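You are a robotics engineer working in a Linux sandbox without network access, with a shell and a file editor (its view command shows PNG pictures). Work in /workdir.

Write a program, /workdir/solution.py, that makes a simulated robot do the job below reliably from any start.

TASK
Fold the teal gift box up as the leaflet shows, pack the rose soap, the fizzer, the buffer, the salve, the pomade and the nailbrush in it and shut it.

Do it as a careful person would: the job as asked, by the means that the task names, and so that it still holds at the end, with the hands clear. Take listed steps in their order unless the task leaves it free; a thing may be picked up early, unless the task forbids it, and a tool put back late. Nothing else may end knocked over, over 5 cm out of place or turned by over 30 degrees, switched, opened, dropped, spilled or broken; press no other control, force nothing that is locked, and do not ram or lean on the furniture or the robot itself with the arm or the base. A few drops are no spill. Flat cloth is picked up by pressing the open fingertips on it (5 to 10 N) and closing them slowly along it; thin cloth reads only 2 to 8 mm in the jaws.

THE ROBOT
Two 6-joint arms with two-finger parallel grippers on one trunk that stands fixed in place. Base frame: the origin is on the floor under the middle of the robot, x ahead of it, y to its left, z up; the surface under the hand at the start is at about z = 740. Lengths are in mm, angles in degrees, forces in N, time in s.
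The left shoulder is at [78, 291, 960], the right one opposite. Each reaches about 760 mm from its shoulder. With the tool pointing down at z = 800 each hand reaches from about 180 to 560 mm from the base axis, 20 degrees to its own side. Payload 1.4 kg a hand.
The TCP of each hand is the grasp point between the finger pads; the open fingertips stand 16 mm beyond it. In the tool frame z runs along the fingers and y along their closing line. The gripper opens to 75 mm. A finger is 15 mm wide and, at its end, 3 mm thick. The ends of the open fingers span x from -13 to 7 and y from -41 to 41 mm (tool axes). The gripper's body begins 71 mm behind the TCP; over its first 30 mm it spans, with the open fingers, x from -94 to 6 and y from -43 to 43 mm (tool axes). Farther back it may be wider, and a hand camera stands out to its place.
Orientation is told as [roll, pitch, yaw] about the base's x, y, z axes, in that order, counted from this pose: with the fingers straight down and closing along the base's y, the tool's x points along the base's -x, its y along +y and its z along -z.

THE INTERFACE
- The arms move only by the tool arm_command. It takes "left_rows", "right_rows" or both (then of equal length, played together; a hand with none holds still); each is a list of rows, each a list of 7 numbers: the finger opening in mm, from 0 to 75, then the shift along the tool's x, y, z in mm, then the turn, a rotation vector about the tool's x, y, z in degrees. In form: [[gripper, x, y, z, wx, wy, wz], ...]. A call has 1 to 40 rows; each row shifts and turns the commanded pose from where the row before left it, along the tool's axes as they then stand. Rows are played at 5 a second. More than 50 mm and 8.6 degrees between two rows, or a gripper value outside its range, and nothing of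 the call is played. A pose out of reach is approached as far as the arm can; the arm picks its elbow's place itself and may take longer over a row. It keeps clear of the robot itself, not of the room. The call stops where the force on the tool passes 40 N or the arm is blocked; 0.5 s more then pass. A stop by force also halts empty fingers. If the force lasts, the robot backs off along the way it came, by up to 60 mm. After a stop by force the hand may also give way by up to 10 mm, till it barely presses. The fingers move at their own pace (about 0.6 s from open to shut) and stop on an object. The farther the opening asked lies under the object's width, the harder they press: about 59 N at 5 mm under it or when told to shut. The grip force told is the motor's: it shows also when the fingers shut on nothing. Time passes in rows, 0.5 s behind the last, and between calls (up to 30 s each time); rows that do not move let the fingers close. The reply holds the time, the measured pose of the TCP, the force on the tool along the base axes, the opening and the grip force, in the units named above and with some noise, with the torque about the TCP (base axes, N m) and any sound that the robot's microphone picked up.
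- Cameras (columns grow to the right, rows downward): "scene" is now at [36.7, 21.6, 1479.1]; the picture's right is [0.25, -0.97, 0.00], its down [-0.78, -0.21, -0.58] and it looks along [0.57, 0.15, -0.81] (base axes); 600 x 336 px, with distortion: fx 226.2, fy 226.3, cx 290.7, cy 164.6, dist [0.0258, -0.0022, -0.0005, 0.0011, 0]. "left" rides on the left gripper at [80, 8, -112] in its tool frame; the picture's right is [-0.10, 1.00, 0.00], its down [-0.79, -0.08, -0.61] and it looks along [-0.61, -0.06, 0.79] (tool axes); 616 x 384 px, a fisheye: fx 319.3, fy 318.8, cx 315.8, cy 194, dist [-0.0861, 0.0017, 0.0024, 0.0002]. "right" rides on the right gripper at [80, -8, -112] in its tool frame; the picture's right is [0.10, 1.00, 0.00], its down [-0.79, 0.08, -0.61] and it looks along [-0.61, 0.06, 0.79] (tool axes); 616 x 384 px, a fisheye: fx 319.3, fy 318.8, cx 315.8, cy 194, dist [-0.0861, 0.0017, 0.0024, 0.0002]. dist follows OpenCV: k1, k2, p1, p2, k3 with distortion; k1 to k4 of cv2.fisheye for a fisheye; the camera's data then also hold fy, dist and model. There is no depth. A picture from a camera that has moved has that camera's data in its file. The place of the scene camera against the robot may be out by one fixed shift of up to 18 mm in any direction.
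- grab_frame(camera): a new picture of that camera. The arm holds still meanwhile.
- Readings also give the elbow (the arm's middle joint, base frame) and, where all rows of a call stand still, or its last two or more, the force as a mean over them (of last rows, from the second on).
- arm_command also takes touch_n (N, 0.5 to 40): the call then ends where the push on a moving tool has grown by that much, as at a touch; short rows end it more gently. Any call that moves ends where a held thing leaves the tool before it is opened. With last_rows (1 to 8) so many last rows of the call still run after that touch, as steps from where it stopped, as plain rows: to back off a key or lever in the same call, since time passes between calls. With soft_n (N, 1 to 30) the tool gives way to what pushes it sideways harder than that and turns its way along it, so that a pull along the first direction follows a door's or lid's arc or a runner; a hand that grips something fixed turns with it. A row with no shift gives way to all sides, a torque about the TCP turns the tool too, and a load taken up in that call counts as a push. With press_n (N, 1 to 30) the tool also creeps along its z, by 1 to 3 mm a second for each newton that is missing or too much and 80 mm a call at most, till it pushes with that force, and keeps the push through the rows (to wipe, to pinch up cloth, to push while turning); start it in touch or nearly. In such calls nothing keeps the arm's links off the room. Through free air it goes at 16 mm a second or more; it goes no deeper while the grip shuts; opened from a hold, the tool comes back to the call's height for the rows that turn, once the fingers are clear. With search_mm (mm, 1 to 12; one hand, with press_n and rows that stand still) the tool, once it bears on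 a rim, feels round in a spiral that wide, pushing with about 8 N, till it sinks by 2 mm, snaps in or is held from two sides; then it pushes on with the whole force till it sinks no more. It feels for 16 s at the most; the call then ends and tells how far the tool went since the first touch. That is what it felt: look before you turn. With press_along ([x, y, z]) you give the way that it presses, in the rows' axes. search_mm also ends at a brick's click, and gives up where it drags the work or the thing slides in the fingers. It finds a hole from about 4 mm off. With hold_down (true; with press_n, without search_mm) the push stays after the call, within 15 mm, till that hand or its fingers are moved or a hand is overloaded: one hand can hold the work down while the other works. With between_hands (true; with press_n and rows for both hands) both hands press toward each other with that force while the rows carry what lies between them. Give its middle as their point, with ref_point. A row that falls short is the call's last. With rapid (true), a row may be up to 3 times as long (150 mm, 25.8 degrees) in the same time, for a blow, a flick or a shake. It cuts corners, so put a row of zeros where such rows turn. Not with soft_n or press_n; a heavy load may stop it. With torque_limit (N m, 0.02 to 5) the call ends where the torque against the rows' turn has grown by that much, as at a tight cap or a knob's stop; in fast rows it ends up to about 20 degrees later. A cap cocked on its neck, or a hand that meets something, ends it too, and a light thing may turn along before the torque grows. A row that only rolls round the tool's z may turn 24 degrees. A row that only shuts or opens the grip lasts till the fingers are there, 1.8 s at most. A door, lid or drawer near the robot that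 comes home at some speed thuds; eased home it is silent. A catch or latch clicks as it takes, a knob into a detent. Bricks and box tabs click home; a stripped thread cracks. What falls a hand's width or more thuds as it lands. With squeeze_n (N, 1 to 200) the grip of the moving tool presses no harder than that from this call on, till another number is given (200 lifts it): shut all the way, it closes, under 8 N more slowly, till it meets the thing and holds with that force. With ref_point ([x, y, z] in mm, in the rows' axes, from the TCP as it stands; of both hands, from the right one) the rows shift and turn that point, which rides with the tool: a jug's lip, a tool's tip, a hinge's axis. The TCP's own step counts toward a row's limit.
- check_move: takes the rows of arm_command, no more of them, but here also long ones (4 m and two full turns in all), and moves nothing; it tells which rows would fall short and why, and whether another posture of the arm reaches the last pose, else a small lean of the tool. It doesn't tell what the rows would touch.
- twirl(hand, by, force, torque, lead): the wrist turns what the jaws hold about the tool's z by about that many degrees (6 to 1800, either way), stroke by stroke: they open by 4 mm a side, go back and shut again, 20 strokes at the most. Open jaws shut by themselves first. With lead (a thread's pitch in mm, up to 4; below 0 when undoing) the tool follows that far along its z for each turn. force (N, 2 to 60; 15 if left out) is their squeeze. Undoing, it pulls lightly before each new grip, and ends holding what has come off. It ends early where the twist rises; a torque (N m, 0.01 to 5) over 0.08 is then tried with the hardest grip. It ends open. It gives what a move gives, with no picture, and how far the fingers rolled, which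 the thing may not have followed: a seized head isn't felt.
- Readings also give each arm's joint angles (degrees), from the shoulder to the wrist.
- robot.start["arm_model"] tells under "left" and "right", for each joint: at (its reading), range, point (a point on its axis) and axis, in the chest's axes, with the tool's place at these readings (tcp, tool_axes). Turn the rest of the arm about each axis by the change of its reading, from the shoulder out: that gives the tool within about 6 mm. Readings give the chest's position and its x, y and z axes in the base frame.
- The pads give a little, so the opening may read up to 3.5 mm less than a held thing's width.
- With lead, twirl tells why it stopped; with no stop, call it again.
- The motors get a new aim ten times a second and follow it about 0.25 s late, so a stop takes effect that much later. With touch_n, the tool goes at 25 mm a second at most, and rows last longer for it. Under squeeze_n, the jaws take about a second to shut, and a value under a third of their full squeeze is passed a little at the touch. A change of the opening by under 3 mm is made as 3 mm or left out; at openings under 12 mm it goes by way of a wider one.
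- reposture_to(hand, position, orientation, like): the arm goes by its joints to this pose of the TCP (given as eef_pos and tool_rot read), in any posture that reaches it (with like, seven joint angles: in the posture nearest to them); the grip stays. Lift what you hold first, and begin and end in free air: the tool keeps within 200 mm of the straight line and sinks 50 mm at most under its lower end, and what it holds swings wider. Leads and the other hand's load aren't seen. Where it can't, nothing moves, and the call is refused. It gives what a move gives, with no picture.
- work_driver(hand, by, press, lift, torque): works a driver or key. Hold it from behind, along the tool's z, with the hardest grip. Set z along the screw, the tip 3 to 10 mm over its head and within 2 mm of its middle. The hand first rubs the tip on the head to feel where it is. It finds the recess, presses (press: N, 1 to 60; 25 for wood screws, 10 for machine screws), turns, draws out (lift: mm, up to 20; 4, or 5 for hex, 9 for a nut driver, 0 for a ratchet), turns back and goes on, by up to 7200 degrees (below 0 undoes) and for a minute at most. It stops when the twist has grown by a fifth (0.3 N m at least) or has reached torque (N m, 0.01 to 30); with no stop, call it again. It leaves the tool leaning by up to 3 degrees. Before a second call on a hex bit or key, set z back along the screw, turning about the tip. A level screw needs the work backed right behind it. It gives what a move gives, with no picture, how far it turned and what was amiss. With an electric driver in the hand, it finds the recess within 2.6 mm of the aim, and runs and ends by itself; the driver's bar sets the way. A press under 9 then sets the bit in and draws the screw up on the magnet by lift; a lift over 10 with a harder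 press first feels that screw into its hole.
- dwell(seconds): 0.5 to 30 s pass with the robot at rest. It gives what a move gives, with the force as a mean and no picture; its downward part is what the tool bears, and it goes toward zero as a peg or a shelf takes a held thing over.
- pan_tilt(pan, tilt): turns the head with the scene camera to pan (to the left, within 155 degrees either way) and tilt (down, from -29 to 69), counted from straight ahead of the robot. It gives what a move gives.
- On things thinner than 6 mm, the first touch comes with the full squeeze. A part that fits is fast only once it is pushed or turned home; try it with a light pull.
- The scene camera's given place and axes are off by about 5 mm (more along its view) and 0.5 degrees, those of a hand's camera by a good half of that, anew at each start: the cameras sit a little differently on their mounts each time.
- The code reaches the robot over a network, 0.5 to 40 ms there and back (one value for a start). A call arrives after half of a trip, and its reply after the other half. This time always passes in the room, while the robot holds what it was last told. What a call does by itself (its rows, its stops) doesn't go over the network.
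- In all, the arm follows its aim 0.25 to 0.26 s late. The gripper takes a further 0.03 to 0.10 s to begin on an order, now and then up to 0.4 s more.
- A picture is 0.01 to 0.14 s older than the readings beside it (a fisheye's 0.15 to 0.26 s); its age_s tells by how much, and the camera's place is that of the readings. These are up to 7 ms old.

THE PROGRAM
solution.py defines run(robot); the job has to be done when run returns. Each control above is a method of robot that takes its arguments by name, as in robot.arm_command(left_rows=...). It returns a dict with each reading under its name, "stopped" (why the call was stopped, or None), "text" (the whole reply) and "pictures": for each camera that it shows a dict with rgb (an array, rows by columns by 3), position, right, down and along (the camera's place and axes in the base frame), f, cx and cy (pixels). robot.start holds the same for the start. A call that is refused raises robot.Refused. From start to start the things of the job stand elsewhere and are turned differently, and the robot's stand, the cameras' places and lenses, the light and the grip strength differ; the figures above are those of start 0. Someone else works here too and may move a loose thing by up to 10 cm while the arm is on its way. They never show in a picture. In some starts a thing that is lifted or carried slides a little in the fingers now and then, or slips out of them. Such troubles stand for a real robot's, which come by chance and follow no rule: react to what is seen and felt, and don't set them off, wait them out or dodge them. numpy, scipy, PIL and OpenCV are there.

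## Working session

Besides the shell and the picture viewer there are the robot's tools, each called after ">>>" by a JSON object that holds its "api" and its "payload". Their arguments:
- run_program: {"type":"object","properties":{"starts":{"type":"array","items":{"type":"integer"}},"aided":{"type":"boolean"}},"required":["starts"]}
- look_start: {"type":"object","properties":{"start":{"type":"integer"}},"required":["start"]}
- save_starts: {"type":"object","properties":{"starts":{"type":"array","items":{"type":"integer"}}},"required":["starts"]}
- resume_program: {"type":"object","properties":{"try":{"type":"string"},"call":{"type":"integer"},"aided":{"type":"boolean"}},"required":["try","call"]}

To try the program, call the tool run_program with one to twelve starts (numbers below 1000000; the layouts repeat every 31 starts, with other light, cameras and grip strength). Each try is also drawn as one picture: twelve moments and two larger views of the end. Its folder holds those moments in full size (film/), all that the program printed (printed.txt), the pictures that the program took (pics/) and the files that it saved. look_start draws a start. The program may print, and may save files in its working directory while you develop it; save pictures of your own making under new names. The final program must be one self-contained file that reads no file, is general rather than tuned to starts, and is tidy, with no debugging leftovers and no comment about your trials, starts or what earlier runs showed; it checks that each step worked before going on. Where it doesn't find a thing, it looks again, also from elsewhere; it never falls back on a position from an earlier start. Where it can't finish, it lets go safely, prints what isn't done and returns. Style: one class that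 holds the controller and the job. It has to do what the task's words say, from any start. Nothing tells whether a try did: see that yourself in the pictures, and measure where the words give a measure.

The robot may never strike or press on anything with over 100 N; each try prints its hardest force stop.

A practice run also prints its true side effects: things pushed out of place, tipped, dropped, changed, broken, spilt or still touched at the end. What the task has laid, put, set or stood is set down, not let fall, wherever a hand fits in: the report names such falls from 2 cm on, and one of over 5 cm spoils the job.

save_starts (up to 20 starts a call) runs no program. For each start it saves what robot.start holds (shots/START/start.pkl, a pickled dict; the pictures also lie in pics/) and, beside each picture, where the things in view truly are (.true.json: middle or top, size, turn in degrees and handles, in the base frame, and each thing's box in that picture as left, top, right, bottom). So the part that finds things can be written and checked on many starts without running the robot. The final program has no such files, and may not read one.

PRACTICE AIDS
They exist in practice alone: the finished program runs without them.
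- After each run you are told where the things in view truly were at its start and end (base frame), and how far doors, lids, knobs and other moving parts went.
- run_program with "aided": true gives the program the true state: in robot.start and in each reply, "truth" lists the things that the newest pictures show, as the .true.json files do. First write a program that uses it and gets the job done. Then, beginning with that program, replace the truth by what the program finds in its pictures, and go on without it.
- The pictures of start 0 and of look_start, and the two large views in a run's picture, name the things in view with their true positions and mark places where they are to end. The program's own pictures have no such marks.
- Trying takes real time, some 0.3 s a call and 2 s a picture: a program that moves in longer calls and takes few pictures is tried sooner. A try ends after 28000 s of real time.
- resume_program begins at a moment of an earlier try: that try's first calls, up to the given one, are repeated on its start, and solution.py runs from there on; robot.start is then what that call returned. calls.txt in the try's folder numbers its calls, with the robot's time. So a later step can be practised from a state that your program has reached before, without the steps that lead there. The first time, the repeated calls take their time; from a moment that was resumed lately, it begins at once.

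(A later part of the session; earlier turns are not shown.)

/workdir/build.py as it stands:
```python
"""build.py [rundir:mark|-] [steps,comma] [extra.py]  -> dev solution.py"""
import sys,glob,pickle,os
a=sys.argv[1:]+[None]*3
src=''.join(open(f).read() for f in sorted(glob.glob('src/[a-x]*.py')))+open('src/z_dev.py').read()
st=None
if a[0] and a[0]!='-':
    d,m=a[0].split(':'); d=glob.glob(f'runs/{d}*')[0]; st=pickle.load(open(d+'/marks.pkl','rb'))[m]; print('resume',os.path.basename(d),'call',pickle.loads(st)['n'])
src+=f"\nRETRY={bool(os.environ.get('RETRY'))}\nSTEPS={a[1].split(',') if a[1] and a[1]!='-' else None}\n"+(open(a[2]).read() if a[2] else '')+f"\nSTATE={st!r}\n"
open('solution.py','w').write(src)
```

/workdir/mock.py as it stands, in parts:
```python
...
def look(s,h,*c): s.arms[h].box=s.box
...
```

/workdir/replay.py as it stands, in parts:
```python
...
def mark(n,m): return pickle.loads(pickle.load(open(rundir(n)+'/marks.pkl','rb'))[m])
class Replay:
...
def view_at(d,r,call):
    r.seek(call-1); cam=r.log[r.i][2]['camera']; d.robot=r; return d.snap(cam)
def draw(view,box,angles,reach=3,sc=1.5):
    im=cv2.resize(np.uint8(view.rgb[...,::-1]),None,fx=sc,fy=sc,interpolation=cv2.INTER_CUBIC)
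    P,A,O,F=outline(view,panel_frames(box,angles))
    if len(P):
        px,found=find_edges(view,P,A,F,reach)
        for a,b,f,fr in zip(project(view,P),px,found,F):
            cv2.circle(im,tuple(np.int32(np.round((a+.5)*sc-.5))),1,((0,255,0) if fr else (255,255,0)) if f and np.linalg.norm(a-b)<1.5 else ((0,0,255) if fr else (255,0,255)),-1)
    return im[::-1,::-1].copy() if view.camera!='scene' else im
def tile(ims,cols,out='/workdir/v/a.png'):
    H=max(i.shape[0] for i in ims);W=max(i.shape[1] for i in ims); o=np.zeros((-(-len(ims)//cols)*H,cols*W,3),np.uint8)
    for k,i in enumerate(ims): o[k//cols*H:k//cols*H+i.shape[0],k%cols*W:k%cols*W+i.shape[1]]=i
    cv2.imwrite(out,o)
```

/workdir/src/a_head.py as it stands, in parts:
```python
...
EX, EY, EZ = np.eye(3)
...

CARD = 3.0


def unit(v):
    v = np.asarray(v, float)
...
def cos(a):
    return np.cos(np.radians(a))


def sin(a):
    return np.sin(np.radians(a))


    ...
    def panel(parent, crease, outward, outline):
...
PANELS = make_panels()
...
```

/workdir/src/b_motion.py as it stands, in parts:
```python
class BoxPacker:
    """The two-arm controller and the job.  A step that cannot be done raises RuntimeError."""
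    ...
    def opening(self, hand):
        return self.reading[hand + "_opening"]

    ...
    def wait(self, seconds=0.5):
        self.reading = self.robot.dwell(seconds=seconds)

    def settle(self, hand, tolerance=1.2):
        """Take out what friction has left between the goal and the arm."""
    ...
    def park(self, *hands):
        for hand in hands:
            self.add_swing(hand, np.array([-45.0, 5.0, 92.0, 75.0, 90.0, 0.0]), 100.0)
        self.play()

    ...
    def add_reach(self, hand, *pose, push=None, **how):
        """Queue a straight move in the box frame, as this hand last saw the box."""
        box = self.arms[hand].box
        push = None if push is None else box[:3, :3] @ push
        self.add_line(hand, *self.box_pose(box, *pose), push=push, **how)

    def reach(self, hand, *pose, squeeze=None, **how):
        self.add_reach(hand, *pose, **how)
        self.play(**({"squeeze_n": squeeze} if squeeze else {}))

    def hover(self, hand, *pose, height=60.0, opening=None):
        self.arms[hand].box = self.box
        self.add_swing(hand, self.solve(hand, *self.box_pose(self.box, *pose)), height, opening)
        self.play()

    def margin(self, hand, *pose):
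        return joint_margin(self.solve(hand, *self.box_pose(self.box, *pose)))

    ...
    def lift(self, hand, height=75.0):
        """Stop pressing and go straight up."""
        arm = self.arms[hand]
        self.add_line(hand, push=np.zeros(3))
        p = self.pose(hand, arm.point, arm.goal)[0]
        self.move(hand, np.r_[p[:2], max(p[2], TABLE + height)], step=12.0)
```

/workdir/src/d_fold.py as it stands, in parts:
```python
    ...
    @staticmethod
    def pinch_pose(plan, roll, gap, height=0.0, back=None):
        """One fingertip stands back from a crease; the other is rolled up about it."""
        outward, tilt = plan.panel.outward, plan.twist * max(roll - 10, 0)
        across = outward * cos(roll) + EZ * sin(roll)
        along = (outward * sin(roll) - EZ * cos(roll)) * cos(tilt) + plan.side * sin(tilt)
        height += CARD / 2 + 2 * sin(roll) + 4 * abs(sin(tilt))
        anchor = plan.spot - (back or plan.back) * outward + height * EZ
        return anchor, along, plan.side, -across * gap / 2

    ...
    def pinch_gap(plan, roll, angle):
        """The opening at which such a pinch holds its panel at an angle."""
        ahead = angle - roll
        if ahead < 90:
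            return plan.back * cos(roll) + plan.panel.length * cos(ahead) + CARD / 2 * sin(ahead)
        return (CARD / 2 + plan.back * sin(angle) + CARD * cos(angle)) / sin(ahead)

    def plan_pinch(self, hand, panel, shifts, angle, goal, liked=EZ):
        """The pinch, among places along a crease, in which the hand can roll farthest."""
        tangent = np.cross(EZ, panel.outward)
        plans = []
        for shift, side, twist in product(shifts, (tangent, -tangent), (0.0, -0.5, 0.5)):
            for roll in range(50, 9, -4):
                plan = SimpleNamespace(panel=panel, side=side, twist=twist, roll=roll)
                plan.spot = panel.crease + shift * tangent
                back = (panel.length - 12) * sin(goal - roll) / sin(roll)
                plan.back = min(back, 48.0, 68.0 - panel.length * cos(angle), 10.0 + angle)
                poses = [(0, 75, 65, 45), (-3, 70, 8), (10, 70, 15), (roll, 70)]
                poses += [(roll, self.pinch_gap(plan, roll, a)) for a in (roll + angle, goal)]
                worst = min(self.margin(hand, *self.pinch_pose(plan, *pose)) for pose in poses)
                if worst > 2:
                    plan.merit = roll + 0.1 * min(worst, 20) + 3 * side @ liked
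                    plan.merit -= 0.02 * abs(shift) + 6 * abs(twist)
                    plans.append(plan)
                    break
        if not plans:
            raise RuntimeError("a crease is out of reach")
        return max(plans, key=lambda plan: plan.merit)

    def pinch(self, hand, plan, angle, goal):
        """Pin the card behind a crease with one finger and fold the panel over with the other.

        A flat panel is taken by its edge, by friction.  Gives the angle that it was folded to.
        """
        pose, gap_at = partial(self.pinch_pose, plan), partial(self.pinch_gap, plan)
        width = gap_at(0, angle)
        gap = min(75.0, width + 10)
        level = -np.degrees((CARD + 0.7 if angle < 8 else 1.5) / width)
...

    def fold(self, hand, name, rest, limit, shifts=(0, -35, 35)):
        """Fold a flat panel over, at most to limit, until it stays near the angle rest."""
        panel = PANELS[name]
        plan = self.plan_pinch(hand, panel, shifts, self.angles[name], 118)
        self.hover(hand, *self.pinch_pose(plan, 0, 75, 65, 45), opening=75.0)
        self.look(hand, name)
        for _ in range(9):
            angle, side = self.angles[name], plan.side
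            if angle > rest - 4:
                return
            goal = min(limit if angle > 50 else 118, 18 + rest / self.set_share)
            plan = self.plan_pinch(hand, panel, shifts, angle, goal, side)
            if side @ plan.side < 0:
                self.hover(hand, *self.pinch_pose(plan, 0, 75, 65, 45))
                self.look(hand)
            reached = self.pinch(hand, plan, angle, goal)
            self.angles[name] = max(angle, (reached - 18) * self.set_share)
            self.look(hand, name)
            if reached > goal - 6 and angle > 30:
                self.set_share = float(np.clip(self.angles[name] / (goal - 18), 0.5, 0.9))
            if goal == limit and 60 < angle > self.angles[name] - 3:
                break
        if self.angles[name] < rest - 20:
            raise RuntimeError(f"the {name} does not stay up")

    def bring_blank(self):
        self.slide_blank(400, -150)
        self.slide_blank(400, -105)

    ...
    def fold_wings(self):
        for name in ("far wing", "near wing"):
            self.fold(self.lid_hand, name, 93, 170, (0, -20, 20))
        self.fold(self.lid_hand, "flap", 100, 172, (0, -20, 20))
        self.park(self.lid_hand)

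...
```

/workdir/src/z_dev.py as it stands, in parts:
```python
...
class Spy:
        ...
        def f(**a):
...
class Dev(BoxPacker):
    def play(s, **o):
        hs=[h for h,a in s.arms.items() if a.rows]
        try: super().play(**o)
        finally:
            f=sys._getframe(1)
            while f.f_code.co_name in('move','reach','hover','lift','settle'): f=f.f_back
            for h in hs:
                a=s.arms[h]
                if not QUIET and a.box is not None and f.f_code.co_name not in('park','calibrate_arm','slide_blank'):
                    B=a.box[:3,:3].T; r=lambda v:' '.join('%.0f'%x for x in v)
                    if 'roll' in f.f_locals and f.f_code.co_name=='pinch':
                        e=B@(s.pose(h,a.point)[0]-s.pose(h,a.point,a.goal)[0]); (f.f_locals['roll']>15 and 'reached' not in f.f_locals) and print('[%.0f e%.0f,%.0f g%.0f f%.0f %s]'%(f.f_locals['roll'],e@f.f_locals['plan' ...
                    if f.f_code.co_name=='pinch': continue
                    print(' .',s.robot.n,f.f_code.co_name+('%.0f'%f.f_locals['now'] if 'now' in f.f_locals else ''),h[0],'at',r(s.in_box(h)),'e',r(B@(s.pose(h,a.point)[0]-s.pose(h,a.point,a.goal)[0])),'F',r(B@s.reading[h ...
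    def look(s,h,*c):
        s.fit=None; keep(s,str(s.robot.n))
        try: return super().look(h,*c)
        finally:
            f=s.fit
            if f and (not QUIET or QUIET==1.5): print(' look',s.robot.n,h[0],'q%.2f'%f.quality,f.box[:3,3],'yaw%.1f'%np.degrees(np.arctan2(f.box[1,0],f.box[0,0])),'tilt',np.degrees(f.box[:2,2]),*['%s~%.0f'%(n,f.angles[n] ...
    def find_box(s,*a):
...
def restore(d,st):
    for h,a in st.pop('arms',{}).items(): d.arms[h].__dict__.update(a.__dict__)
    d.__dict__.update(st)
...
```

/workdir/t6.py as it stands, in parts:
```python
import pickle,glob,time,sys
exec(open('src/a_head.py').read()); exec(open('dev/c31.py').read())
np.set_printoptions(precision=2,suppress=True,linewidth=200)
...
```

```bash
cd /workdir && for r in 011 012 013 014 015; do echo "--$r"; tail -n 14 runs/${r}*/printed.txt | cut -c1-170; done
```

```text
--011
    c.move(h,c.W(-160,Y,-18),step=8,pt=pt); c.settle(h); c.wait(.5); c.snap(h); tell('below')
                                            ~~~~~~~~^^^
  File "solution.py", line 181, in settle
    s.play(**{h:[s.row(h)]})
    ~~~~~~^^^^^^^^^^^^^^^^^^
  File "solution.py", line 167, in play
    s.L=s.r.arm_command(**{h+'_rows':r[i:i+40] for h,r in rows.items()})
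        ~~~~~~~~~~~~~~~^^^^^^^^^^^^^^^^^^^^^^^^^^^^^^^^^^^^^^^^^^^^^^^^^
           ~~~~~~~~~~~~^^
Refused: row 1 steps farther than a row can; nothing moved
--012
  arc50 [-128.  -52.   38.] [-1. -0. -2.] 
  arc60 [-123.  -50.   46.] [ 0.  1. -2.] 
  arc70 [-115.  -49.   50.] [-1. -1. -1.] 
  arc80 [-108.  -51.   51.] [-3. -2.  0.] 
  arc90 [-100.  -51.   50.] [-3. -2. -0.] 
  arc100 [-91. -52.  51.] [-4. -3.  0.] 
  arc110 [-84. -52.  48.] [-3. -2.  1.] 
  arc120 [-76. -51.  46.] [-4. -3.  0.] 
  arc130 [-68. -51.  40.] [-2. -2.  1.] 
  back [-129.  -52.   46.] [ 3.  2. -2.] 
  w5 [-129.  -52.   46.] [ 3.  2. -2.] 
  wait [-129.  -52.   46.] [ 3.  3. -0.] box=368,22,741 y-2 t0
  wait [-129.  -52.   46.] [ 3.  3. -1.] box=369,22,741 y-2 t0
  wait [-129.  -52.   46.] [ 2.  1. -1.] box=369,21,741 y-2 t0
--013
    c.move(h,c.W(-151,Y,0),step=8,pt=pt); c.settle(h); c.wait(.5); c.snap(h); tell('below')
                                          ~~~~~~~~^^^
  File "solution.py", line 181, in settle
    s.play(**{h:[s.row(h)]})
    ~~~~~~^^^^^^^^^^^^^^^^^^
  File "solution.py", line 167, in play
    s.L=s.r.arm_command(**{h+'_rows':r[i:i+40] for h,r in rows.items()})
        ~~~~~~~~~~~~~~~^^^^^^^^^^^^^^^^^^^^^^^^^^^^^^^^^^^^^^^^^^^^^^^^^
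           ~~~~~~~~~~~~^^
Refused: row 1 steps farther than a row can; nothing moved
--014
  arc50 [-107.  -59.   43.] [-2. -0. -2.] 
  arc60 [-105.  -56.   48.] [-3. -1. -2.] box=376,23,741 y0 t0
  arc70 [-100.  -54.   55.] [-1. -0. -2.] 
  arc80 [-91. -55.  58.] [-4. -2.  1.] 
  arc90 [-84. -56.  55.] [-3. -1.  0.] 
  arc100 [-77. -58.  53.] [-3. -1.  1.] 
  arc110 [-69. -59.  50.] [-5. -2.  1.] 
  arc120 [-66. -61.  44.] [-3. -3.  0.] 
  arc130 [-59. -61.  40.] [-3. -0.  2.] 
  back [-135.  -58.   38.] [ 0. -0.  2.] 
  w5 [-135.  -58.   38.] [ 0. -0.  1.] 
  wait [-135.  -58.   38.] [ 2. -1.  2.] 
  wait [-135.  -58.   38.] [ 1. -1.  2.] box=377,23,741 y0 t0
  wait [-135.  -58.   38.] [ 1. -0.  2.] 
--015
  squeezed [ 95.3 -42.4   1.1] -3.9 [ 1.  0. 24.] 45.0 7.7 box=399,-111,742 y-3 t0
  roll0 [ 96.  -40.    0.8] -3.7 [ 3. -0. 23.] 44.7 22.9 right side=1
  roll4 [ 95.4 -40.2   0.5] -0.1 [ 4. -1. 24.] 45.0 12.5 right side=4
  roll8 [ 94.7 -40.2   0.3] 3.9 [ 4. -2. 24.] 45.0 12.3 right side=8
  roll14 [ 94.  -40.2  -0. ] 9.7 [ 3. -2. 24.] 45.0 12.3 right side=14
  roll20 [ 93.1 -40.4  -0.7] 16.1 [-2. -3. 27.] 44.7 12.0 right side=20
  roll30 [ 92.4 -40.5  -2.5] 26.4 [-3. -4. 28.] 44.7 12.4 right side=31
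  roll40 [ 93.1 -40.1  -0.7] 37.9 [-7. -3. 26.] 44.7 12.2 right side=42
  roll50 [ 97.7 -38.5  -0.7] 49.9 [-4. -4. 20.] 44.7 11.3 box=404,-110,742 y-3 t0 right side=54
  roll60 [ 96.7 -38.8  -1.1] 59.8 [ 2.  0. 13.] 44.7 10.3 box=404,-110,741 y-3 t0 right side=64
  open [102.6 -38.3  10.3] 61.9 [-0. -1. 16.] 73.3 0.0 box=404,-110,742 y-3 t0 right side=28
  off [100.2 -40.9  69.2] 55.9 [-0.  0. -3.] 74.6 0.2 box=401,-110,742 y-4 t0
  wait [ 99.7 -41.1  68.6] 55.7 [ 0.  0. -2.] 74.6 0.1 
  wait [ 99.7 -41.1  68.6] 55.7 [-1.  1. -3.] 74.6 0.0 
```

```bash
cd /workdir
cat > e1.py <<'E'
def hold(s,hand,spot,along,force=20.0):
    spot=np.array(spot,float); pose=(np.array(along,float),-EX)
    s.hover(hand,spot+70*EZ,*pose,opening=0.0,height=55)
    s.look(hand)
    s.reach(hand,spot+5*EZ,*pose,step=10.0)
    s.reach(hand,spot,*pose,push=-force*EZ)
def peel(s,hand,name,shift,side,goal,roll=-5,R=9.0):
    P=PANELS[name]; o=P.outward; L=P.length; spot=P.crease+np.array(shift,float)
    def pose(u,h,gap,roll=roll):
        across=o*cos(roll)+EZ*sin(roll)
        return spot+u*o+(h-1.5)*EZ, o*sin(roll)-EZ*cos(roll), side, across*gap/2
    gap=60.
    s.hover(hand,*pose(10,70,gap),opening=gap); s.look(hand,name)
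    s.reach(hand,*pose(L+8,8,gap),step=10.); s.settle(hand,2.5)
    s.reach(hand,*pose(L+6,0,gap),push=-3*EZ,step=4.)
    s.reach(hand,*pose(L,0,gap),push=-2*EZ-(R+2)*o,step=4.)
    for a in (10,20,30,40,50):
        rad=o*cos(a)+EZ*sin(a); tan=EZ*cos(a)-o*sin(a)
        s.reach(hand,*pose(L*cos(a),L*sin(a),gap),push=4*tan-R*(1-a/90)*rad,step=3.)
    r=L*.7
    for a in (70,90,110,130,goal):
        tan=EZ*cos(a)-o*sin(a)
        s.reach(hand,*pose(r*cos(a),r*sin(a) if a>80 else L*sin(50),gap),push=5.5*tan,step=4.)
    a=100; s.reach(hand,*pose(r*cos(a),r*sin(a),gap),push=np.zeros(3),step=6.)
    s.reach(hand,*pose(25,r,gap),step=6.)
    s.reach(hand,*pose(25,70,gap)); s.angles[name]=70.; s.look(hand,name)
def exp(s):
    hold(s,'left',[0,68,CARD],[0.25,-0.75,-0.65])
    peel(s,'right','far wall',[0,-25,0],-EY,145)
    s.reach('right',[-100,-25,70],-EZ,-EY)
    peel(s,'right','near wall',[0,-25,0],-EY,145)
E
python3 build.py 022:fold_side_walls exp e1.py && python3 mock.py
```

```text
resume 022_start31 call 121
FAILED 126 RuntimeError('the right hand cannot reach') [('exp', 1050), ('peel', 1035), ('reach', 578), ('add_reach', 575), ('add_line', 496)]
call 4 {'right xmax': 590} ['hover:584', 'peel:1034 far wall', 'exp:1050']
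call 5 {'right xmax': 600, 'right q': array([ 25.,  76.,  26.,  85.,  88., -66.])} ['add_line:495', 'add_reach:575', 'peel:1035 far wall']
calls 5 time 276 warnings 2
```

```bash
cd /workdir && sed -i "s/'far wall',\[0,-25,0\],-EY/'far wall',[0,-35,0],EY/; s/    s.reach('right',\[-100,-25,70\],-EZ,-EY)/    s.park('right')/" e1.py && python3 build.py 022:fold_side_walls exp e1.py && python3 mock.py
```

```text
resume 022_start31 call 121
call 5 {'right xmax': 618} ['peel:1035 far wall', 'exp:1050']
call 6 {'right xmax': 617} ['peel:1036 far wall', 'exp:1050']
call 7 {'right xmax': 613} ['peel:1037 far wall', 'exp:1050']
call 8 {'right xmax': 607} ['peel:1040 far wall', 'exp:1050']
call 9 {'right xmax': 606} ['peel:1040 far wall', 'exp:1050']
call 10 {'right xmax': 604} ['peel:1040 far wall', 'exp:1050']
call 11 {'right xmax': 600} ['peel:1040 far wall', 'exp:1050']
call 12 {'right xmax': 595} ['peel:1040 far wall', 'exp:1050']
calls 38 time 312 warnings 8
```

>>> {"api": "resume_program", "payload": {"try": "022_start31", "call": 121, "aided": true}}

```text
start 31: the program ran to its end; ended at 340 s after 50 calls; force stops 0; side effects: gift is still touched; picture: runs/034_start31/film.png
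truly, at the start (base frame, mm): teal gift box middle [359.0, 27.0, 741.0], turned -3.0 degrees; rose soap middle [613.0, -288.0, 750.0], turned -164.0 degrees; teal gift box inside top [359.0, 28.0, 743.0], turned -3.0 degrees; fizzer middle [375.0, -283.0, 750.0], turned 110.0 degrees; buffer middle [538.0, 491.0, 750.0], turned -153.0 degrees; salve middle [450.0, -396.0, 749.0], turned -7.0 degrees; pomade middle [365.0, 473.0, 749.0], turned -169.0 degrees; nailbrush middle [549.0, 362.0, 750.0], turned -120.0 degrees; teal gift box lid flap middle [375.0, 330.0, 741.0], turned to 0.0 degrees (shut 90.0, open 0.0); teal gift box left lid wing middle [260.0, 243.0, 741.0], turned to 0.0 degrees (shut 90.0, open 0.0); teal gift box lid middle [370.0, 234.0, 741.0], turned to 0.0 degrees (shut 90.0, open 0.0); teal gift box inner wall middle [351.0, -135.0, 741.0], turned to -0.0 degrees (shut 90.0, open 0.0); teal gift box wall top middle [352.0, -107.0, 741.0], turned to -0.0 degrees (shut 90.0, open 0.0); teal gift box left back ear middle [244.0, 139.0, 741.0], turned to 0.0 degrees (shut 90.0, open 0.0); teal gift box right lid wing middle [481.0, 231.0, 741.0], turned to 0.0 degrees (shut 90.0, open 0.0); teal gift box front wall middle [354.0, -79.0, 741.0], turned to -0.0 degrees (shut 90.0, open 0.0)
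truly, at the end (base frame, mm): teal gift box middle [413.0, -102.0, 741.0], turned -1.0 degrees; rose soap middle [613.0, -288.0, 750.0], turned -164.0 degrees; teal gift box inside top [413.0, -101.0, 743.0], turned -1.0 degrees; fizzer middle [378.0, -337.0, 750.0], turned 90.0 degrees; salve middle [450.0, -396.0, 749.0], turned -7.0 degrees; teal gift box back wall middle [414.0, 4.0, 742.0], turned to 0.0 degrees (shut 90.0, open 0.0); teal gift box left side middle [291.0, -101.0, 741.0], turned to 0.0 degrees (shut 90.0, open 0.0); teal gift box left back ear middle [293.0, 5.0, 742.0], turned to 0.0 degrees (shut 90.0, open 0.0); teal gift box left front ear middle [291.0, -209.0, 742.0], turned to 0.0 degrees (shut 90.0, open 0.0); teal gift box lid middle [415.0, 105.0, 742.0], turned to -0.0 degrees (shut 90.0, open 0.0); teal gift box right back ear middle [535.0, 2.0, 742.0], turned to 0.1 degrees (shut 90.0, open 0.0); teal gift box right side middle [534.0, -103.0, 742.0], turned to 0.1 degrees (shut 90.0, open 0.0); teal gift box front wall middle [412.0, -209.0, 742.0], turned to 0.0 degrees (shut 90.0, open 0.0); teal gift box left lid wing middle [304.0, 109.0, 742.0], turned to 0.1 degrees (shut 90.0, open 0.0); teal gift box right lid wing middle [525.0, 107.0, 742.0], turned to 0.1 degrees (shut 90.0, open 0.0); teal gift box wall top middle [411.0, -236.0, 742.0], turned to 0.0 degrees (shut 90.0, open 0.0)
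truly, parts that move: teal gift box lid flap turns from 90 (shut) to 0 (open) degrees: 0 at the start, 0 to 0.1 on the way, 0.1 at the end; teal gift box left lid wing turns from 90 (shut) to 0 (open) degrees: 0 at the start, 0 to 0.1 on the way, 0.1 at the end; teal gift box lid turns from 90 (shut) to 0 (open) degrees: 0 at the start, 0 to 0 on the way, -0 at the end; teal gift box inner wall turns from 90 (shut) to 0 (open) degrees: -0 at the start, -0 to -0 on the way, 0 at the end; teal gift box wall top turns from 90 (shut) to 0 (open) degrees: -0 at the start, -0 to -0 on the way, 0 at the end; teal gift box left back ear turns from 90 (shut) to 0 (open) degrees: 0 at the start, 0 to 0 on the way, 0 at the end; teal gift box right lid wing turns from 90 (shut) to 0 (open) degrees: 0 at the start, 0 to 0.1 on the way, 0.1 at the end; teal gift box front wall turns from 90 (shut) to 0 (open) degrees: -0 at the start, -0 to -0 on the way, 0 at the end
ar wall~2(0) 
 . 130 peel r at 153 -35 9 e -0 0 1 F -13 -3 1 g60/60 f0 
 . 131 peel r at 154 -34 4 e 2 1 4 F 2 -0 8 g60/60 f0 
 . 132 peel r at 146 -34 4 e 1 1 4 F 17 1 2 g61/60 f6 
 . 133 peel r at 144 -38 8 e -1 -3 -1 F 13 1 -3 g60/60 f4 box=397,-100,y-3,t0 far wall=4
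 . 134 peel r at 140 -41 11 e -2 -6 -6 F 13 0 -2 g60/60 f4 box=395,-101,y-4,t0 far wall=8
 . 135 peel r at 79 -39 12 e -60 -4 -13 F 4 1 -0 g60/60 f0 box=393,-102,y-4,t0 far wall=0
 . 136 peel r at 77 -38 16 e -57 -3 -15 F 3 0 -1 g60/60 f0 
 . 137 peel r at 78 -38 25 e -50 -3 -13 F 7 1 -2 g60/60 f0 
 . 138 peel r at 67 -36 33 e -41 -1 -5 F 8 3 -1 g60/60 f0 
 . 139 peel r at 48 -39 25 e -48 -4 -10 F 5 1 -1 g60/60 f0 
 . 140 peel r at 35 -40 17 e -50 -5 -15 F 6 1 -1 g60/60 f0 
 . 141 peel r at 29 -43 8 e -46 -8 -19 F 4 2 -1 g60/60 f0 
 . 142 peel r at 29 -43 6 e -39 -7 -13 F 2 0 1 g60/60 f0 
 . 143 peel r at 89 -34 33 e -1 1 -1 F -5 -1 1 g60/60 f0 
 . 144 peel r at 120 -34 34 e -2 1 -0 F -6 -0 0 g60/60 f0 
 . 145 peel r at 120 -36 69 e -1 -1 -1 F 1 1 -2 g60/60 f0 
 look 147 r q0.91 [ 395.8 -110.6  739.4] yaw-4.9 tilt [ 0.1 -0.1] far wall~-0(0) 
 . 149 peel r at -108 -28 68 e -1 -3 -2 F 2 1 1 g60/60 f0 
 look 151 r q0.92 [ 395.7 -109.1  739.9] yaw-4.5 tilt [-0.1 -0.1] near wall~0(0) 
 . 152 peel r at -156 -27 8 e -2 -2 0 F 1 -1 2 g60/60 f0 
 . 153 peel r at -155 -28 7 e -2 -3 -1 F 0 -2 1 g60/60 f0 
 . 154 peel r at -153 -23 8 e 0 3 -0 F -0 -1 -1 g60/60 f0 
 . 155 peel r at -151 -20 2 e 1 5 2 F -3 -1 8 g60/60 f0 
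 . 156 peel r at -130 -27 2 e 16 -2 2 F -10 -6 2 g60/60 f3 box=412,-102,y-1,t0
 . 157 peel r at -105 -13 17 e 40 12 9 F 1 1 -2 g60/60 f0 
 . 158 peel r at -91 -6 28 e 52 19 11 F -2 1 -3 g60/60 f0 
 . 159 peel r at -93 -9 33 e 46 16 8 F -0 -1 -2 g60/60 f0 
 . 160 peel r at -93 -11 38 e 41 14 7 F 1 2 -3 g60/60 f0 
 . 161 peel r at -92 -12 44 e 36 13 6 F -1 -1 -2 g60/60 f0 
 . 162 peel r at -74 -16 46 e 34 9 8 F -3 -2 1 g60/60 f0 
 . 163 peel r at -62 -17 41 e 35 8 6 F -3 -2 1 g60/60 f0 
 . 164 peel r at -52 -16 35 e 32 9 2 F -3 -2 1 g60/60 f0 
 . 165 peel r at -46 -16 25 e 28 9 -1 F -3 -3 1 g60/60 f0 
 . 166 peel r at -46 -17 15 e 22 8 -4 F -2 -0 0 g60/60 f0 
 . 167 peel r at -91 -28 32 e -0 -3 -1 F 1 -0 -0 g60/60 f0 
 . 168 peel r at -121 -27 35 e 0 -2 1 F 4 1 -1 g60/60 f0 
 . 169 peel r at -121 -26 70 e 0 -1 0 F 1 0 -2 g60/60 f0 
 look 171 r q0.81 [ 413.1 -109.1  740.9] yaw-0.8 tilt [-0.1 -0. ] near wall~23(0) 
== end 171
last {'box': array([ 412., -102.,   -1.,    0.]), 'far wall': 0}
```

```bash
cd /workdir
python3 - <<'E'
s=open('src/d_fold.py').read()
i=s.index('    def pinch(self'); j=s.index('    def fold(self')
new='''    def pin(self, hand, plan, angle):
        """Straddle a panel with the open fingers and press the inner one on the card."""
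        pose = partial(self.pinch_pose, plan)
        width = self.pinch_gap(plan, 0, angle)
        gap = min(75.0, width + 10)
        level = -np.degrees((CARD + 0.7 if angle < 8 else 1.5) / width)
        above = 8 + plan.panel.length * sin(angle)
        self.add_reach(hand, *pose(level, gap, above), opening=gap, step=10.0)
        self.reach(hand, *pose(level, gap, 7), step=10.0)
        self.settle(hand, 2.5)
        self.add_reach(hand, *pose(level, gap), step=3.0)
        self.reach(hand, *pose(level, gap), push=-PRESS * EZ)
        return level

    def unpin(self, hand, plan, roll):
        pose = partial(self.pinch_pose, plan)
        for gap in np.linspace(self.opening(hand), 70, 6)[1:]:
            self.add_reach(hand, *pose(roll, gap), opening=gap, push=-5.0 * EZ * (gap < 70))
        self.add_reach(hand, *pose(max(roll - 10, 10), 70, 15))
        self.reach(hand, *pose(0, 75, 65, 45), opening=75.0)

    def pry(self, hand, plan, angle):
        """Take a low panel between its crease and its edge, and roll it up."""
        pose = partial(self.pinch_pose, plan)
        level = self.pin(hand, plan, angle)
        plan.back = 0.1
        width = self.pinch_gap(plan, 0, angle)
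        self.reach(hand, *pose(level, width - 2), opening=width - 20, squeeze=FIRST)
        self.reach(hand, *pose(level, width - 2))
        print('g%.0f'%self.opening(hand),end='')
        for roll in np.minimum([2, 15, 30, 45, 60], plan.roll):
            self.reach(hand, *pose(roll, self.opening(hand) + 2), step=STEP, squeeze=SQUEEZE)
            if roll == plan.roll or self.opening(hand) < width - 15:
                break
        self.unpin(hand, plan, roll)
        return roll + angle

'''
s=s[:i]+new+s[i:]
open('src/d_fold.py','w').write(s)
s=open('src/z_dev.py').read()
s=s.replace("f.f_code.co_name=='pinch':\n","f.f_code.co_name in('pinch','pry'):\n").replace("f.f_code.co_name=='pinch': continue","f.f_code.co_name in('pinch','pry','pin','unpin','exp','fold'): continue").replace("f.f_locals['roll']>15","f.f_locals['roll']>9")
open('src/z_dev.py','w').write(s)
E
cat > e1.py <<'E'
PRESS=20.;FIRST=24.;SQUEEZE=14.;STEP=5.
def exp(s):
    for hand,name in (('right','near wall'),('right','far wall'),('left','near wing'),('left','far wing'),('left','flap')):
        if name=='near wing': s.park('right')
        plan=s.plan_pinch(hand,PANELS[name],(0,-20,20),0,60); plan.back=5.
        s.hover(hand,*s.pinch_pose(plan,0,75,65,45),opening=75.); s.look(hand)
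        try: s.angles[name]=(s.pry(hand,plan,0)-18)*.66
        except RuntimeError as e: s.lift(hand)
        s.look(hand,name)
E
python3 build.py 022:fold_side_walls exp e1.py && N=3 python3 mock.py
```

```text
resume 022_start31 call 121
call 9 {'right xmax': 614} ['pin:880', 'pry:896', 'exp:1065 far wall']
call 10 {'right xmax': 614} ['pin:883', 'pry:896', 'exp:1065 far wall']
call 11 {'right xmax': 611} ['pry:899', 'exp:1065 far wall']
calls 36 time 333 warnings 12
```

>>> {"api": "resume_program", "payload": {"try": "022_start31", "call": 121, "aided": true}}

```text
start 31: the program ran to its end; ended at 403 s after 75 calls; force stops 0; side effects: none; picture: runs/035_start31/film.png
truly, at the start (base frame, mm): teal gift box middle [359.0, 27.0, 741.0], turned -3.0 degrees; rose soap middle [613.0, -288.0, 750.0], turned -164.0 degrees; teal gift box inside top [359.0, 28.0, 743.0], turned -3.0 degrees; fizzer middle [375.0, -283.0, 750.0], turned 110.0 degrees; buffer middle [538.0, 491.0, 750.0], turned -153.0 degrees; salve middle [450.0, -396.0, 749.0], turned -7.0 degrees; pomade middle [365.0, 473.0, 749.0], turned -169.0 degrees; nailbrush middle [549.0, 362.0, 750.0], turned -120.0 degrees; teal gift box lid flap middle [375.0, 330.0, 741.0], turned to 0.0 degrees (shut 90.0, open 0.0); teal gift box left lid wing middle [260.0, 243.0, 741.0], turned to 0.0 degrees (shut 90.0, open 0.0); teal gift box lid middle [370.0, 234.0, 741.0], turned to 0.0 degrees (shut 90.0, open 0.0); teal gift box inner wall middle [351.0, -135.0, 741.0], turned to -0.0 degrees (shut 90.0, open 0.0); teal gift box wall top middle [352.0, -107.0, 741.0], turned to -0.0 degrees (shut 90.0, open 0.0); teal gift box left back ear middle [244.0, 139.0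, 741.0], turned to 0.0 degrees (shut 90.0, open 0.0); teal gift box right lid wing middle [481.0, 231.0, 741.0], turned to 0.0 degrees (shut 90.0, open 0.0); teal gift box front wall middle [354.0, -79.0, 741.0], turned to -0.0 degrees (shut 90.0, open 0.0)
truly, at the end (base frame, mm): teal gift box middle [395.0, -98.0, 742.0], turned -2.0 degrees; rose soap middle [613.0, -288.0, 750.0], turned -164.0 degrees; teal gift box inside top [395.0, -96.0, 743.0], turned -2.0 degrees; fizzer middle [378.0, -337.0, 750.0], turned 90.0 degrees; buffer middle [538.0, 491.0, 750.0], turned -153.0 degrees; salve middle [450.0, -396.0, 749.0], turned -7.0 degrees; pomade middle [365.0, 473.0, 749.0], turned -169.0 degrees; nailbrush middle [549.0, 362.0, 750.0], turned -120.0 degrees; teal gift box lid flap middle [404.0, 204.0, 749.0], turned to 22.9 degrees (shut 90.0, open 0.0); teal gift box lid middle [401.0, 109.0, 741.0], turned to -0.0 degrees (shut 90.0, open 0.0); teal gift box left lid wing middle [292.0, 116.0, 749.0], turned to 22.7 degrees (shut 90.0, open 0.0); teal gift box right lid wing middle [512.0, 109.0, 742.0], turned to 0.0 degrees (shut 90.0, open 0.0); teal gift box back wall middle [398.0, 8.0, 742.0], turned to 0.0 degrees (shut 90.0, open 0.0); teal gift box left back ear middle [278.0, 11.0, 750.0], turned to 0.0 degrees (shut 90.0, open 0.0); teal gift box right back ear middle [517.0, 4.0, 750.0], turned to 0.1 degrees (shut 90.0, open 0.0); teal gift box left side middle [275.0, -94.0, 750.0], turned to 19.8 degrees (shut 90.0, open 0.0)
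truly, parts that move: teal gift box lid flap turns from 90 (shut) to 0 (open) degrees: 0 at the start, 0 to 53.5 on the way, 22.9 at the end; teal gift box left lid wing turns from 90 (shut) to 0 (open) degrees: 0 at the start, 0 to 53 on the way, 22.7 at the end; teal gift box lid turns from 90 (shut) to 0 (open) degrees: 0 at the start, 0 to 0.1 on the way, -0 at the end; teal gift box inner wall turns from 90 (shut) to 0 (open) degrees: -0 at the start, -0 to -0 on the way, 0 at the end; teal gift box wall top turns from 90 (shut) to 0 (open) degrees: -0 at the start, -0 to -0 on the way, 0 at the end; teal gift box left back ear turns from 90 (shut) to 0 (open) degrees: 0 at the start, 0 to 0 on the way, 0 at the end; teal gift box right lid wing turns from 90 (shut) to 0 (open) degrees: 0 at the start, 0 to 6.3 on the way, 0 at the end; teal gift box front wall turns from 90 (shut) to 0 (open) degrees: -0 at the start, -0 to -0 on the way, 0 at the end
== exp from call 121 t=260
 look 124 r q0.82 [ 400.4 -103.6  739.8] yaw-1.4 tilt [-0.1  0. ] box=399,-98,y-1,t0
g50[15 e2,2 g49 f11 18][30 e3,2 g46 f8 34][45 e4,3 g45 f10 48][46 e4,4 g45 f10 ] look 138 r q0.87 [ 397.2 -105.   740.2] yaw-1.7 tilt [-0.1  0. ] near wall~19(20) box=396,-98,y-2,t0 near wall=20
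 look 141 r q0.95 [ 398.2 -106.9  739.5] yaw-2.1 tilt [-0.  -0.1] 
g46[15 e-0,1 g46 f13 18][30 e-0,2 g45 f11 33][45 e0,3 g45 f11 48][50 e-1,-0 g45 f11 52] look 153 r q0.96 [ 400.  -106.1  739.5] yaw-2.1 tilt [ 0.1 -0.1] far wall~20(21) box=398,-99,y-2,t0 far wall=21
 look 157 l q0.98 [ 398.7 -106.3  741.1] yaw-1.8 tilt [-0.3  0.1] 
g38[15 e3,2 g38 f12 18][30 e3,2 g38 f10 33][45 e2,3 g37 f10 48][50 e2,4 g37 f12 53] look 169 l q0.98 [ 395.  -109.   741.4] yaw-2.4 tilt [-0.3  0. ] near wing~24(23) box=394,-101,y-2,t0 near wing=23
 look 172 l q1.00 [ 396.9 -106.8  739.6] yaw-2.2 tilt [-0.2 -0. ] 
g37[15 e-3,-1 g21 f0 0] look 181 l q0.99 [ 396.2 -109.7  740.3] yaw-1.7 tilt [-0.   0.1] far wing~-1(0) 
 look 184 l q0.94 [ 393.6 -109.6  741.9] yaw-1.9 tilt [-0.1 -0. ] 
g44[15 e-0,-1 g43 f10 20][30 e1,-1 g39 f6 35][45 e4,0 g37 f11 49][50 e5,1 g37 f10 54] look 196 l q0.95 [ 397.2 -104.7  741.8] yaw-1.7 tilt [-0.1  0.1] flap~23(23) box=395,-98,y-2,t0 flap=23
== end 196
last {'box': array([395., -98.,  -2.,   0.]), 'near wall': 20, 'far wall': 21, 'near wing': 23, 'far wing': 0, 'flap': 23}
```

```bash
cd /workdir
python3 - <<'E'
s=open('src/d_fold.py').read()
i=s.index('    def plan_pinch'); j=s.index('    def bring_blank')
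new='''    def plan_pinch(self, hand, name, goal, liked=EZ):
        """The pinch, among places along a crease, in which the hand can roll farthest."""
        panel, angle = PANELS[name], max(self.angles[name], 0.0)
        tangent = np.cross(EZ, panel.outward)
        plans = []
        for shift, side, twist in product((0, -22, 22), (tangent, -tangent), (0.0, -0.5, 0.5)):
            for roll in range(58 if angle < LOW else 46, 9, -4):
                plan = SimpleNamespace(panel=panel, angle=angle, side=side, twist=twist, roll=roll)
                plan.spot = panel.crease + shift * tangent
                plan.back, plan.goal = 5.0, roll + angle
                if angle >= LOW:
                    back = (panel.length - 12) * sin(goal - roll) / sin(roll)
                    plan.back, plan.goal = min(back, 48.0, 68 - panel.length * cos(angle)), goal
                poses = [ABOVE, (-6, 70, 8), (10, 70, 15), (roll, 70)]
                poses.append((roll, self.pinch_gap(plan, roll, plan.goal)))
                worst = min(self.margin(hand, *self.pinch_pose(plan, *pose)) for pose in poses)
                if worst > 2:
                    plan.merit = roll + 0.1 * min(worst, 20) + 5 * side @ liked
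                    plan.merit -= 0.02 * abs(shift) + 6 * abs(twist)
                    plans.append(plan)
                    break
        if not plans:
            raise RuntimeError(f"the {name} is out of reach")
        return max(plans, key=lambda plan: plan.merit)

    def pinch(self, hand, plan, dip):
        """Pin the card at a crease with one finger and fold the panel up with the other.

        dip is how much lower than the pinning fingertip the other one is set.
        Gives the angle that the panel was folded to.
        """
        pose, gap_at = partial(self.pinch_pose, plan), partial(self.pinch_gap, plan)
        width = gap_at(0, plan.angle)
        gap, level = min(75.0, width + 10), -np.degrees(dip / width)
        above = 8 + plan.panel.length * sin(plan.angle)
        self.add_reach(hand, *pose(level, gap, above), opening=gap, step=10.0)
        self.reach(hand, *pose(level, gap, 7), step=10.0)
        self.settle(hand, 2.5)
        self.add_reach(hand, *pose(level, gap), step=3.0)
        self.reach(hand, *pose(level, gap), push=-20.0 * EZ)
        roll = (self.pry if plan.angle < LOW else self.bend_over)(hand, plan, level)
        held = self.opening(hand)
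        for gap in np.linspace(held, 70, 6)[1:]:
            self.add_reach(hand, *pose(roll, gap), opening=gap, push=-5.0 * EZ * (gap < 70))
        self.add_reach(hand, *pose(max(roll - 10, 10), 70, 15))
        self.reach(hand, *pose(*ABOVE), opening=75.0)
        return min(np.arange(roll, 180.0), key=lambda angle: abs(gap_at(roll, angle) - held - 4))

    def pry(self, hand, plan, level):
        """Take a low panel between its crease and its edge, and roll it up."""
        pose = partial(self.pinch_pose, plan)
        plan.back = 0.0
        width = self.pinch_gap(plan, 0, plan.angle)
        self.reach(hand, *pose(level, width - 2), opening=width - 20, squeeze=24.0)
        self.wait()
        for roll in np.minimum([2, 15, 30, 45, 60], plan.roll):
            self.reach(hand, *pose(roll, self.opening(hand) + 2), step=5.0, squeeze=15.0)
            lost = plan.angle < 15 and self.opening(hand) < width - 15
            if roll == plan.roll or lost:
                return roll

    def bend_over(self, hand, plan, level):
        """Close the fingers while rolling, so that the outer one pushes a raised panel over."""
        closing = 8.0
        for roll in np.minimum([level, 3, 8, 14, 21, 28, 35, 42] + [50] * 6, plan.roll):
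            gap = self.opening(hand)
            angle = max(plan.goal - 1.2 * (plan.roll - roll), roll + 60)
            asked = max(gap - closing - 10, self.pinch_gap(plan, roll, angle) - 4)
            pose = self.pinch_pose(plan, roll, max(gap - closing, asked) + 2)
            self.reach(hand, *pose, opening=asked, push=-20.0 * EZ, step=4.0, squeeze=13.0)
            closing = np.clip(gap - self.opening(hand), 0, 8)
            if roll == plan.roll and closing < 1:
                break
        return roll

    def fold(self, hand, name, rest, limit):
        """Fold a panel over, at most to limit, until it stays near the angle rest."""
        side, misses = EZ, 0
        for _ in range(12):
            angle = self.angles[name]
            goal = min(limit if angle > 50 else 125, 18 + rest / self.set_share)
            plan = self.plan_pinch(hand, name, goal, side)
            if side @ plan.side < 0.5:
                side = plan.side
                self.hover(hand, *self.pinch_pose(plan, *ABOVE), opening=75.0)
                self.look(hand, name)
                continue
            reached = self.pinch(hand, plan, CARD + 1 + misses % 3 if angle < 8 else 1.5)
            self.look(hand, name)
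            if reached > goal - 6 and angle >= LOW:
                self.set_share = float(np.clip(self.angles[name] / (goal - 18), 0.5, 0.9))
            misses += self.angles[name] < angle + 3
            if self.angles[name] > rest - 4 or goal == limit and self.angles[name] < angle + 3:
                break
        if self.angles[name] < rest - 20:
            raise RuntimeError(f"the {name} does not stay up")

'''
s=s[:i]+new+s[j:]
s=s.replace(", (0, -20, 20))",")").replace("(back or plan.back)","(back + plan.back * (not back))")
s=s.replace("height=0.0, back=None","height=0.0, back=None").replace("(back + plan.back * (not back))","(back or plan.back)")
open('src/d_fold.py','w').write(s)
s=open('src/a_head.py').read()
s=s.replace("CARD = 3.0\n","CARD = 3.0\nLOW = 34.0  # a panel raised by less than this does not slide up a finger\nABOVE = 0.0, 75.0, 65.0, 45.0  # roll, opening, height and offset of a pinch held over its crease\n")
open('src/a_head.py','w').write(s)
s=open('src/z_dev.py').read()
s=s.replace("f.f_code.co_name in('pinch','pry'):\n","f.f_code.co_name in('bend_over','pry'):\n").replace("in('pinch','pry','pin','unpin','exp','fold')","in('pinch','pry','bend_over','fold')").replace("f.f_locals['roll']>9","f.f_locals['roll']>20")
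s=s.replace("print('[%.0f e%.0f,%.0f g%.0f f%.0f %s]'%(f.f_locals['roll'],e@f.f_locals['plan'].panel.outward,e[2],","print('[%.0f g%.0f f%.0f %s]'%(f.f_locals['roll'],")
s=s.replace("""f.box[:3,3],'yaw%.1f'%np.degrees(np.arctan2(f.box[1,0],f.box[0,0])),'tilt',np.degrees(f.box[:2,2]),""","")
open('src/z_dev.py','w').write(s)
E
cat > t8.py <<'E'
from replay import *
r=Replay('034'); d=BoxPacker(r); st=mark('034','169'); st.pop('n'); restore(d,st)
print(d.angles, d.box[:3,3])
v=view_at(d,r,171); tile([draw(v,d.box,d.angles,sc=1.2)],1)
E
python3 t8.py
```

```text
{'front wall': np.float64(0.11553755962348541), 'rim': np.float64(0.1301508191098178), 'inner wall': np.float64(0.13633884683861747), 'back wall': np.float64(0.01655667674272615), 'lid': np.float64(-0.026664159916259145), 'flap': np.float64(-0.0950613548265712), 'near wall': 70.0, 'near front ear': np.float64(0.0358761389689802), 'near back ear': np.float64(0.04011757639834351), 'near wing': np.float64(0.009532438074695861), 'far wall': np.float64(-0.3507210745702629), 'far front ear': np.float64(-0.0630254086399111), 'far back ear': np.float64(0.028142052192322946), 'far wing': np.float64(-0.08966869046787258)} [ 395.7 -109.1  740. ]
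```

View /workdir/v/a.png

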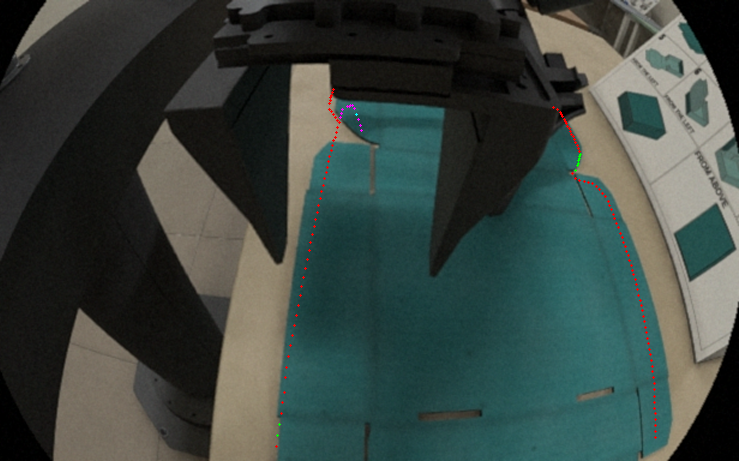

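```bash
cd /workdir && python3 - <<'E'
s=open('src/d_fold.py').read()
s=s.replace('''        return min(np.arange(roll, 180.0), key=lambda angle: abs(gap_at(roll, angle) - held - 4))
''','''        if plan.angle < 15 and held < width - 20:
            return 0.0
        return min(np.arange(roll, 180.0), key=lambda angle: abs(gap_at(roll, angle) - held - 4))
''')
s=s.replace('''            self.look(hand, name)
            if reached > goal''','''            self.angles[name] = max(angle, (reached - 18) * self.set_share)
            self.look(hand, name)
            if reached > goal''')
open('src/d_fold.py','w').write(s)
E
python3 build.py 022:fold_side_walls fold_side_walls,fold_wings && N=3 python3 mock.py
```

```text
resume 022_start31 call 121
FAILED 188 RuntimeError('the far wall does not stay up') [('fold_side_walls', 957), ('fold', 950)]
call 2 {'right xmax': 615} ['pinch:888', 'fold:941 far wall', 'fold_side_walls:957']
call 3 {'right xmax': 615} ['pinch:891', 'fold:941 far wall', 'fold_side_walls:957']
call 4 {'right xmax': 612} ['pry:907', 'pinch:892', 'fold:941 far wall']
calls 56 time 350 warnings 55
```

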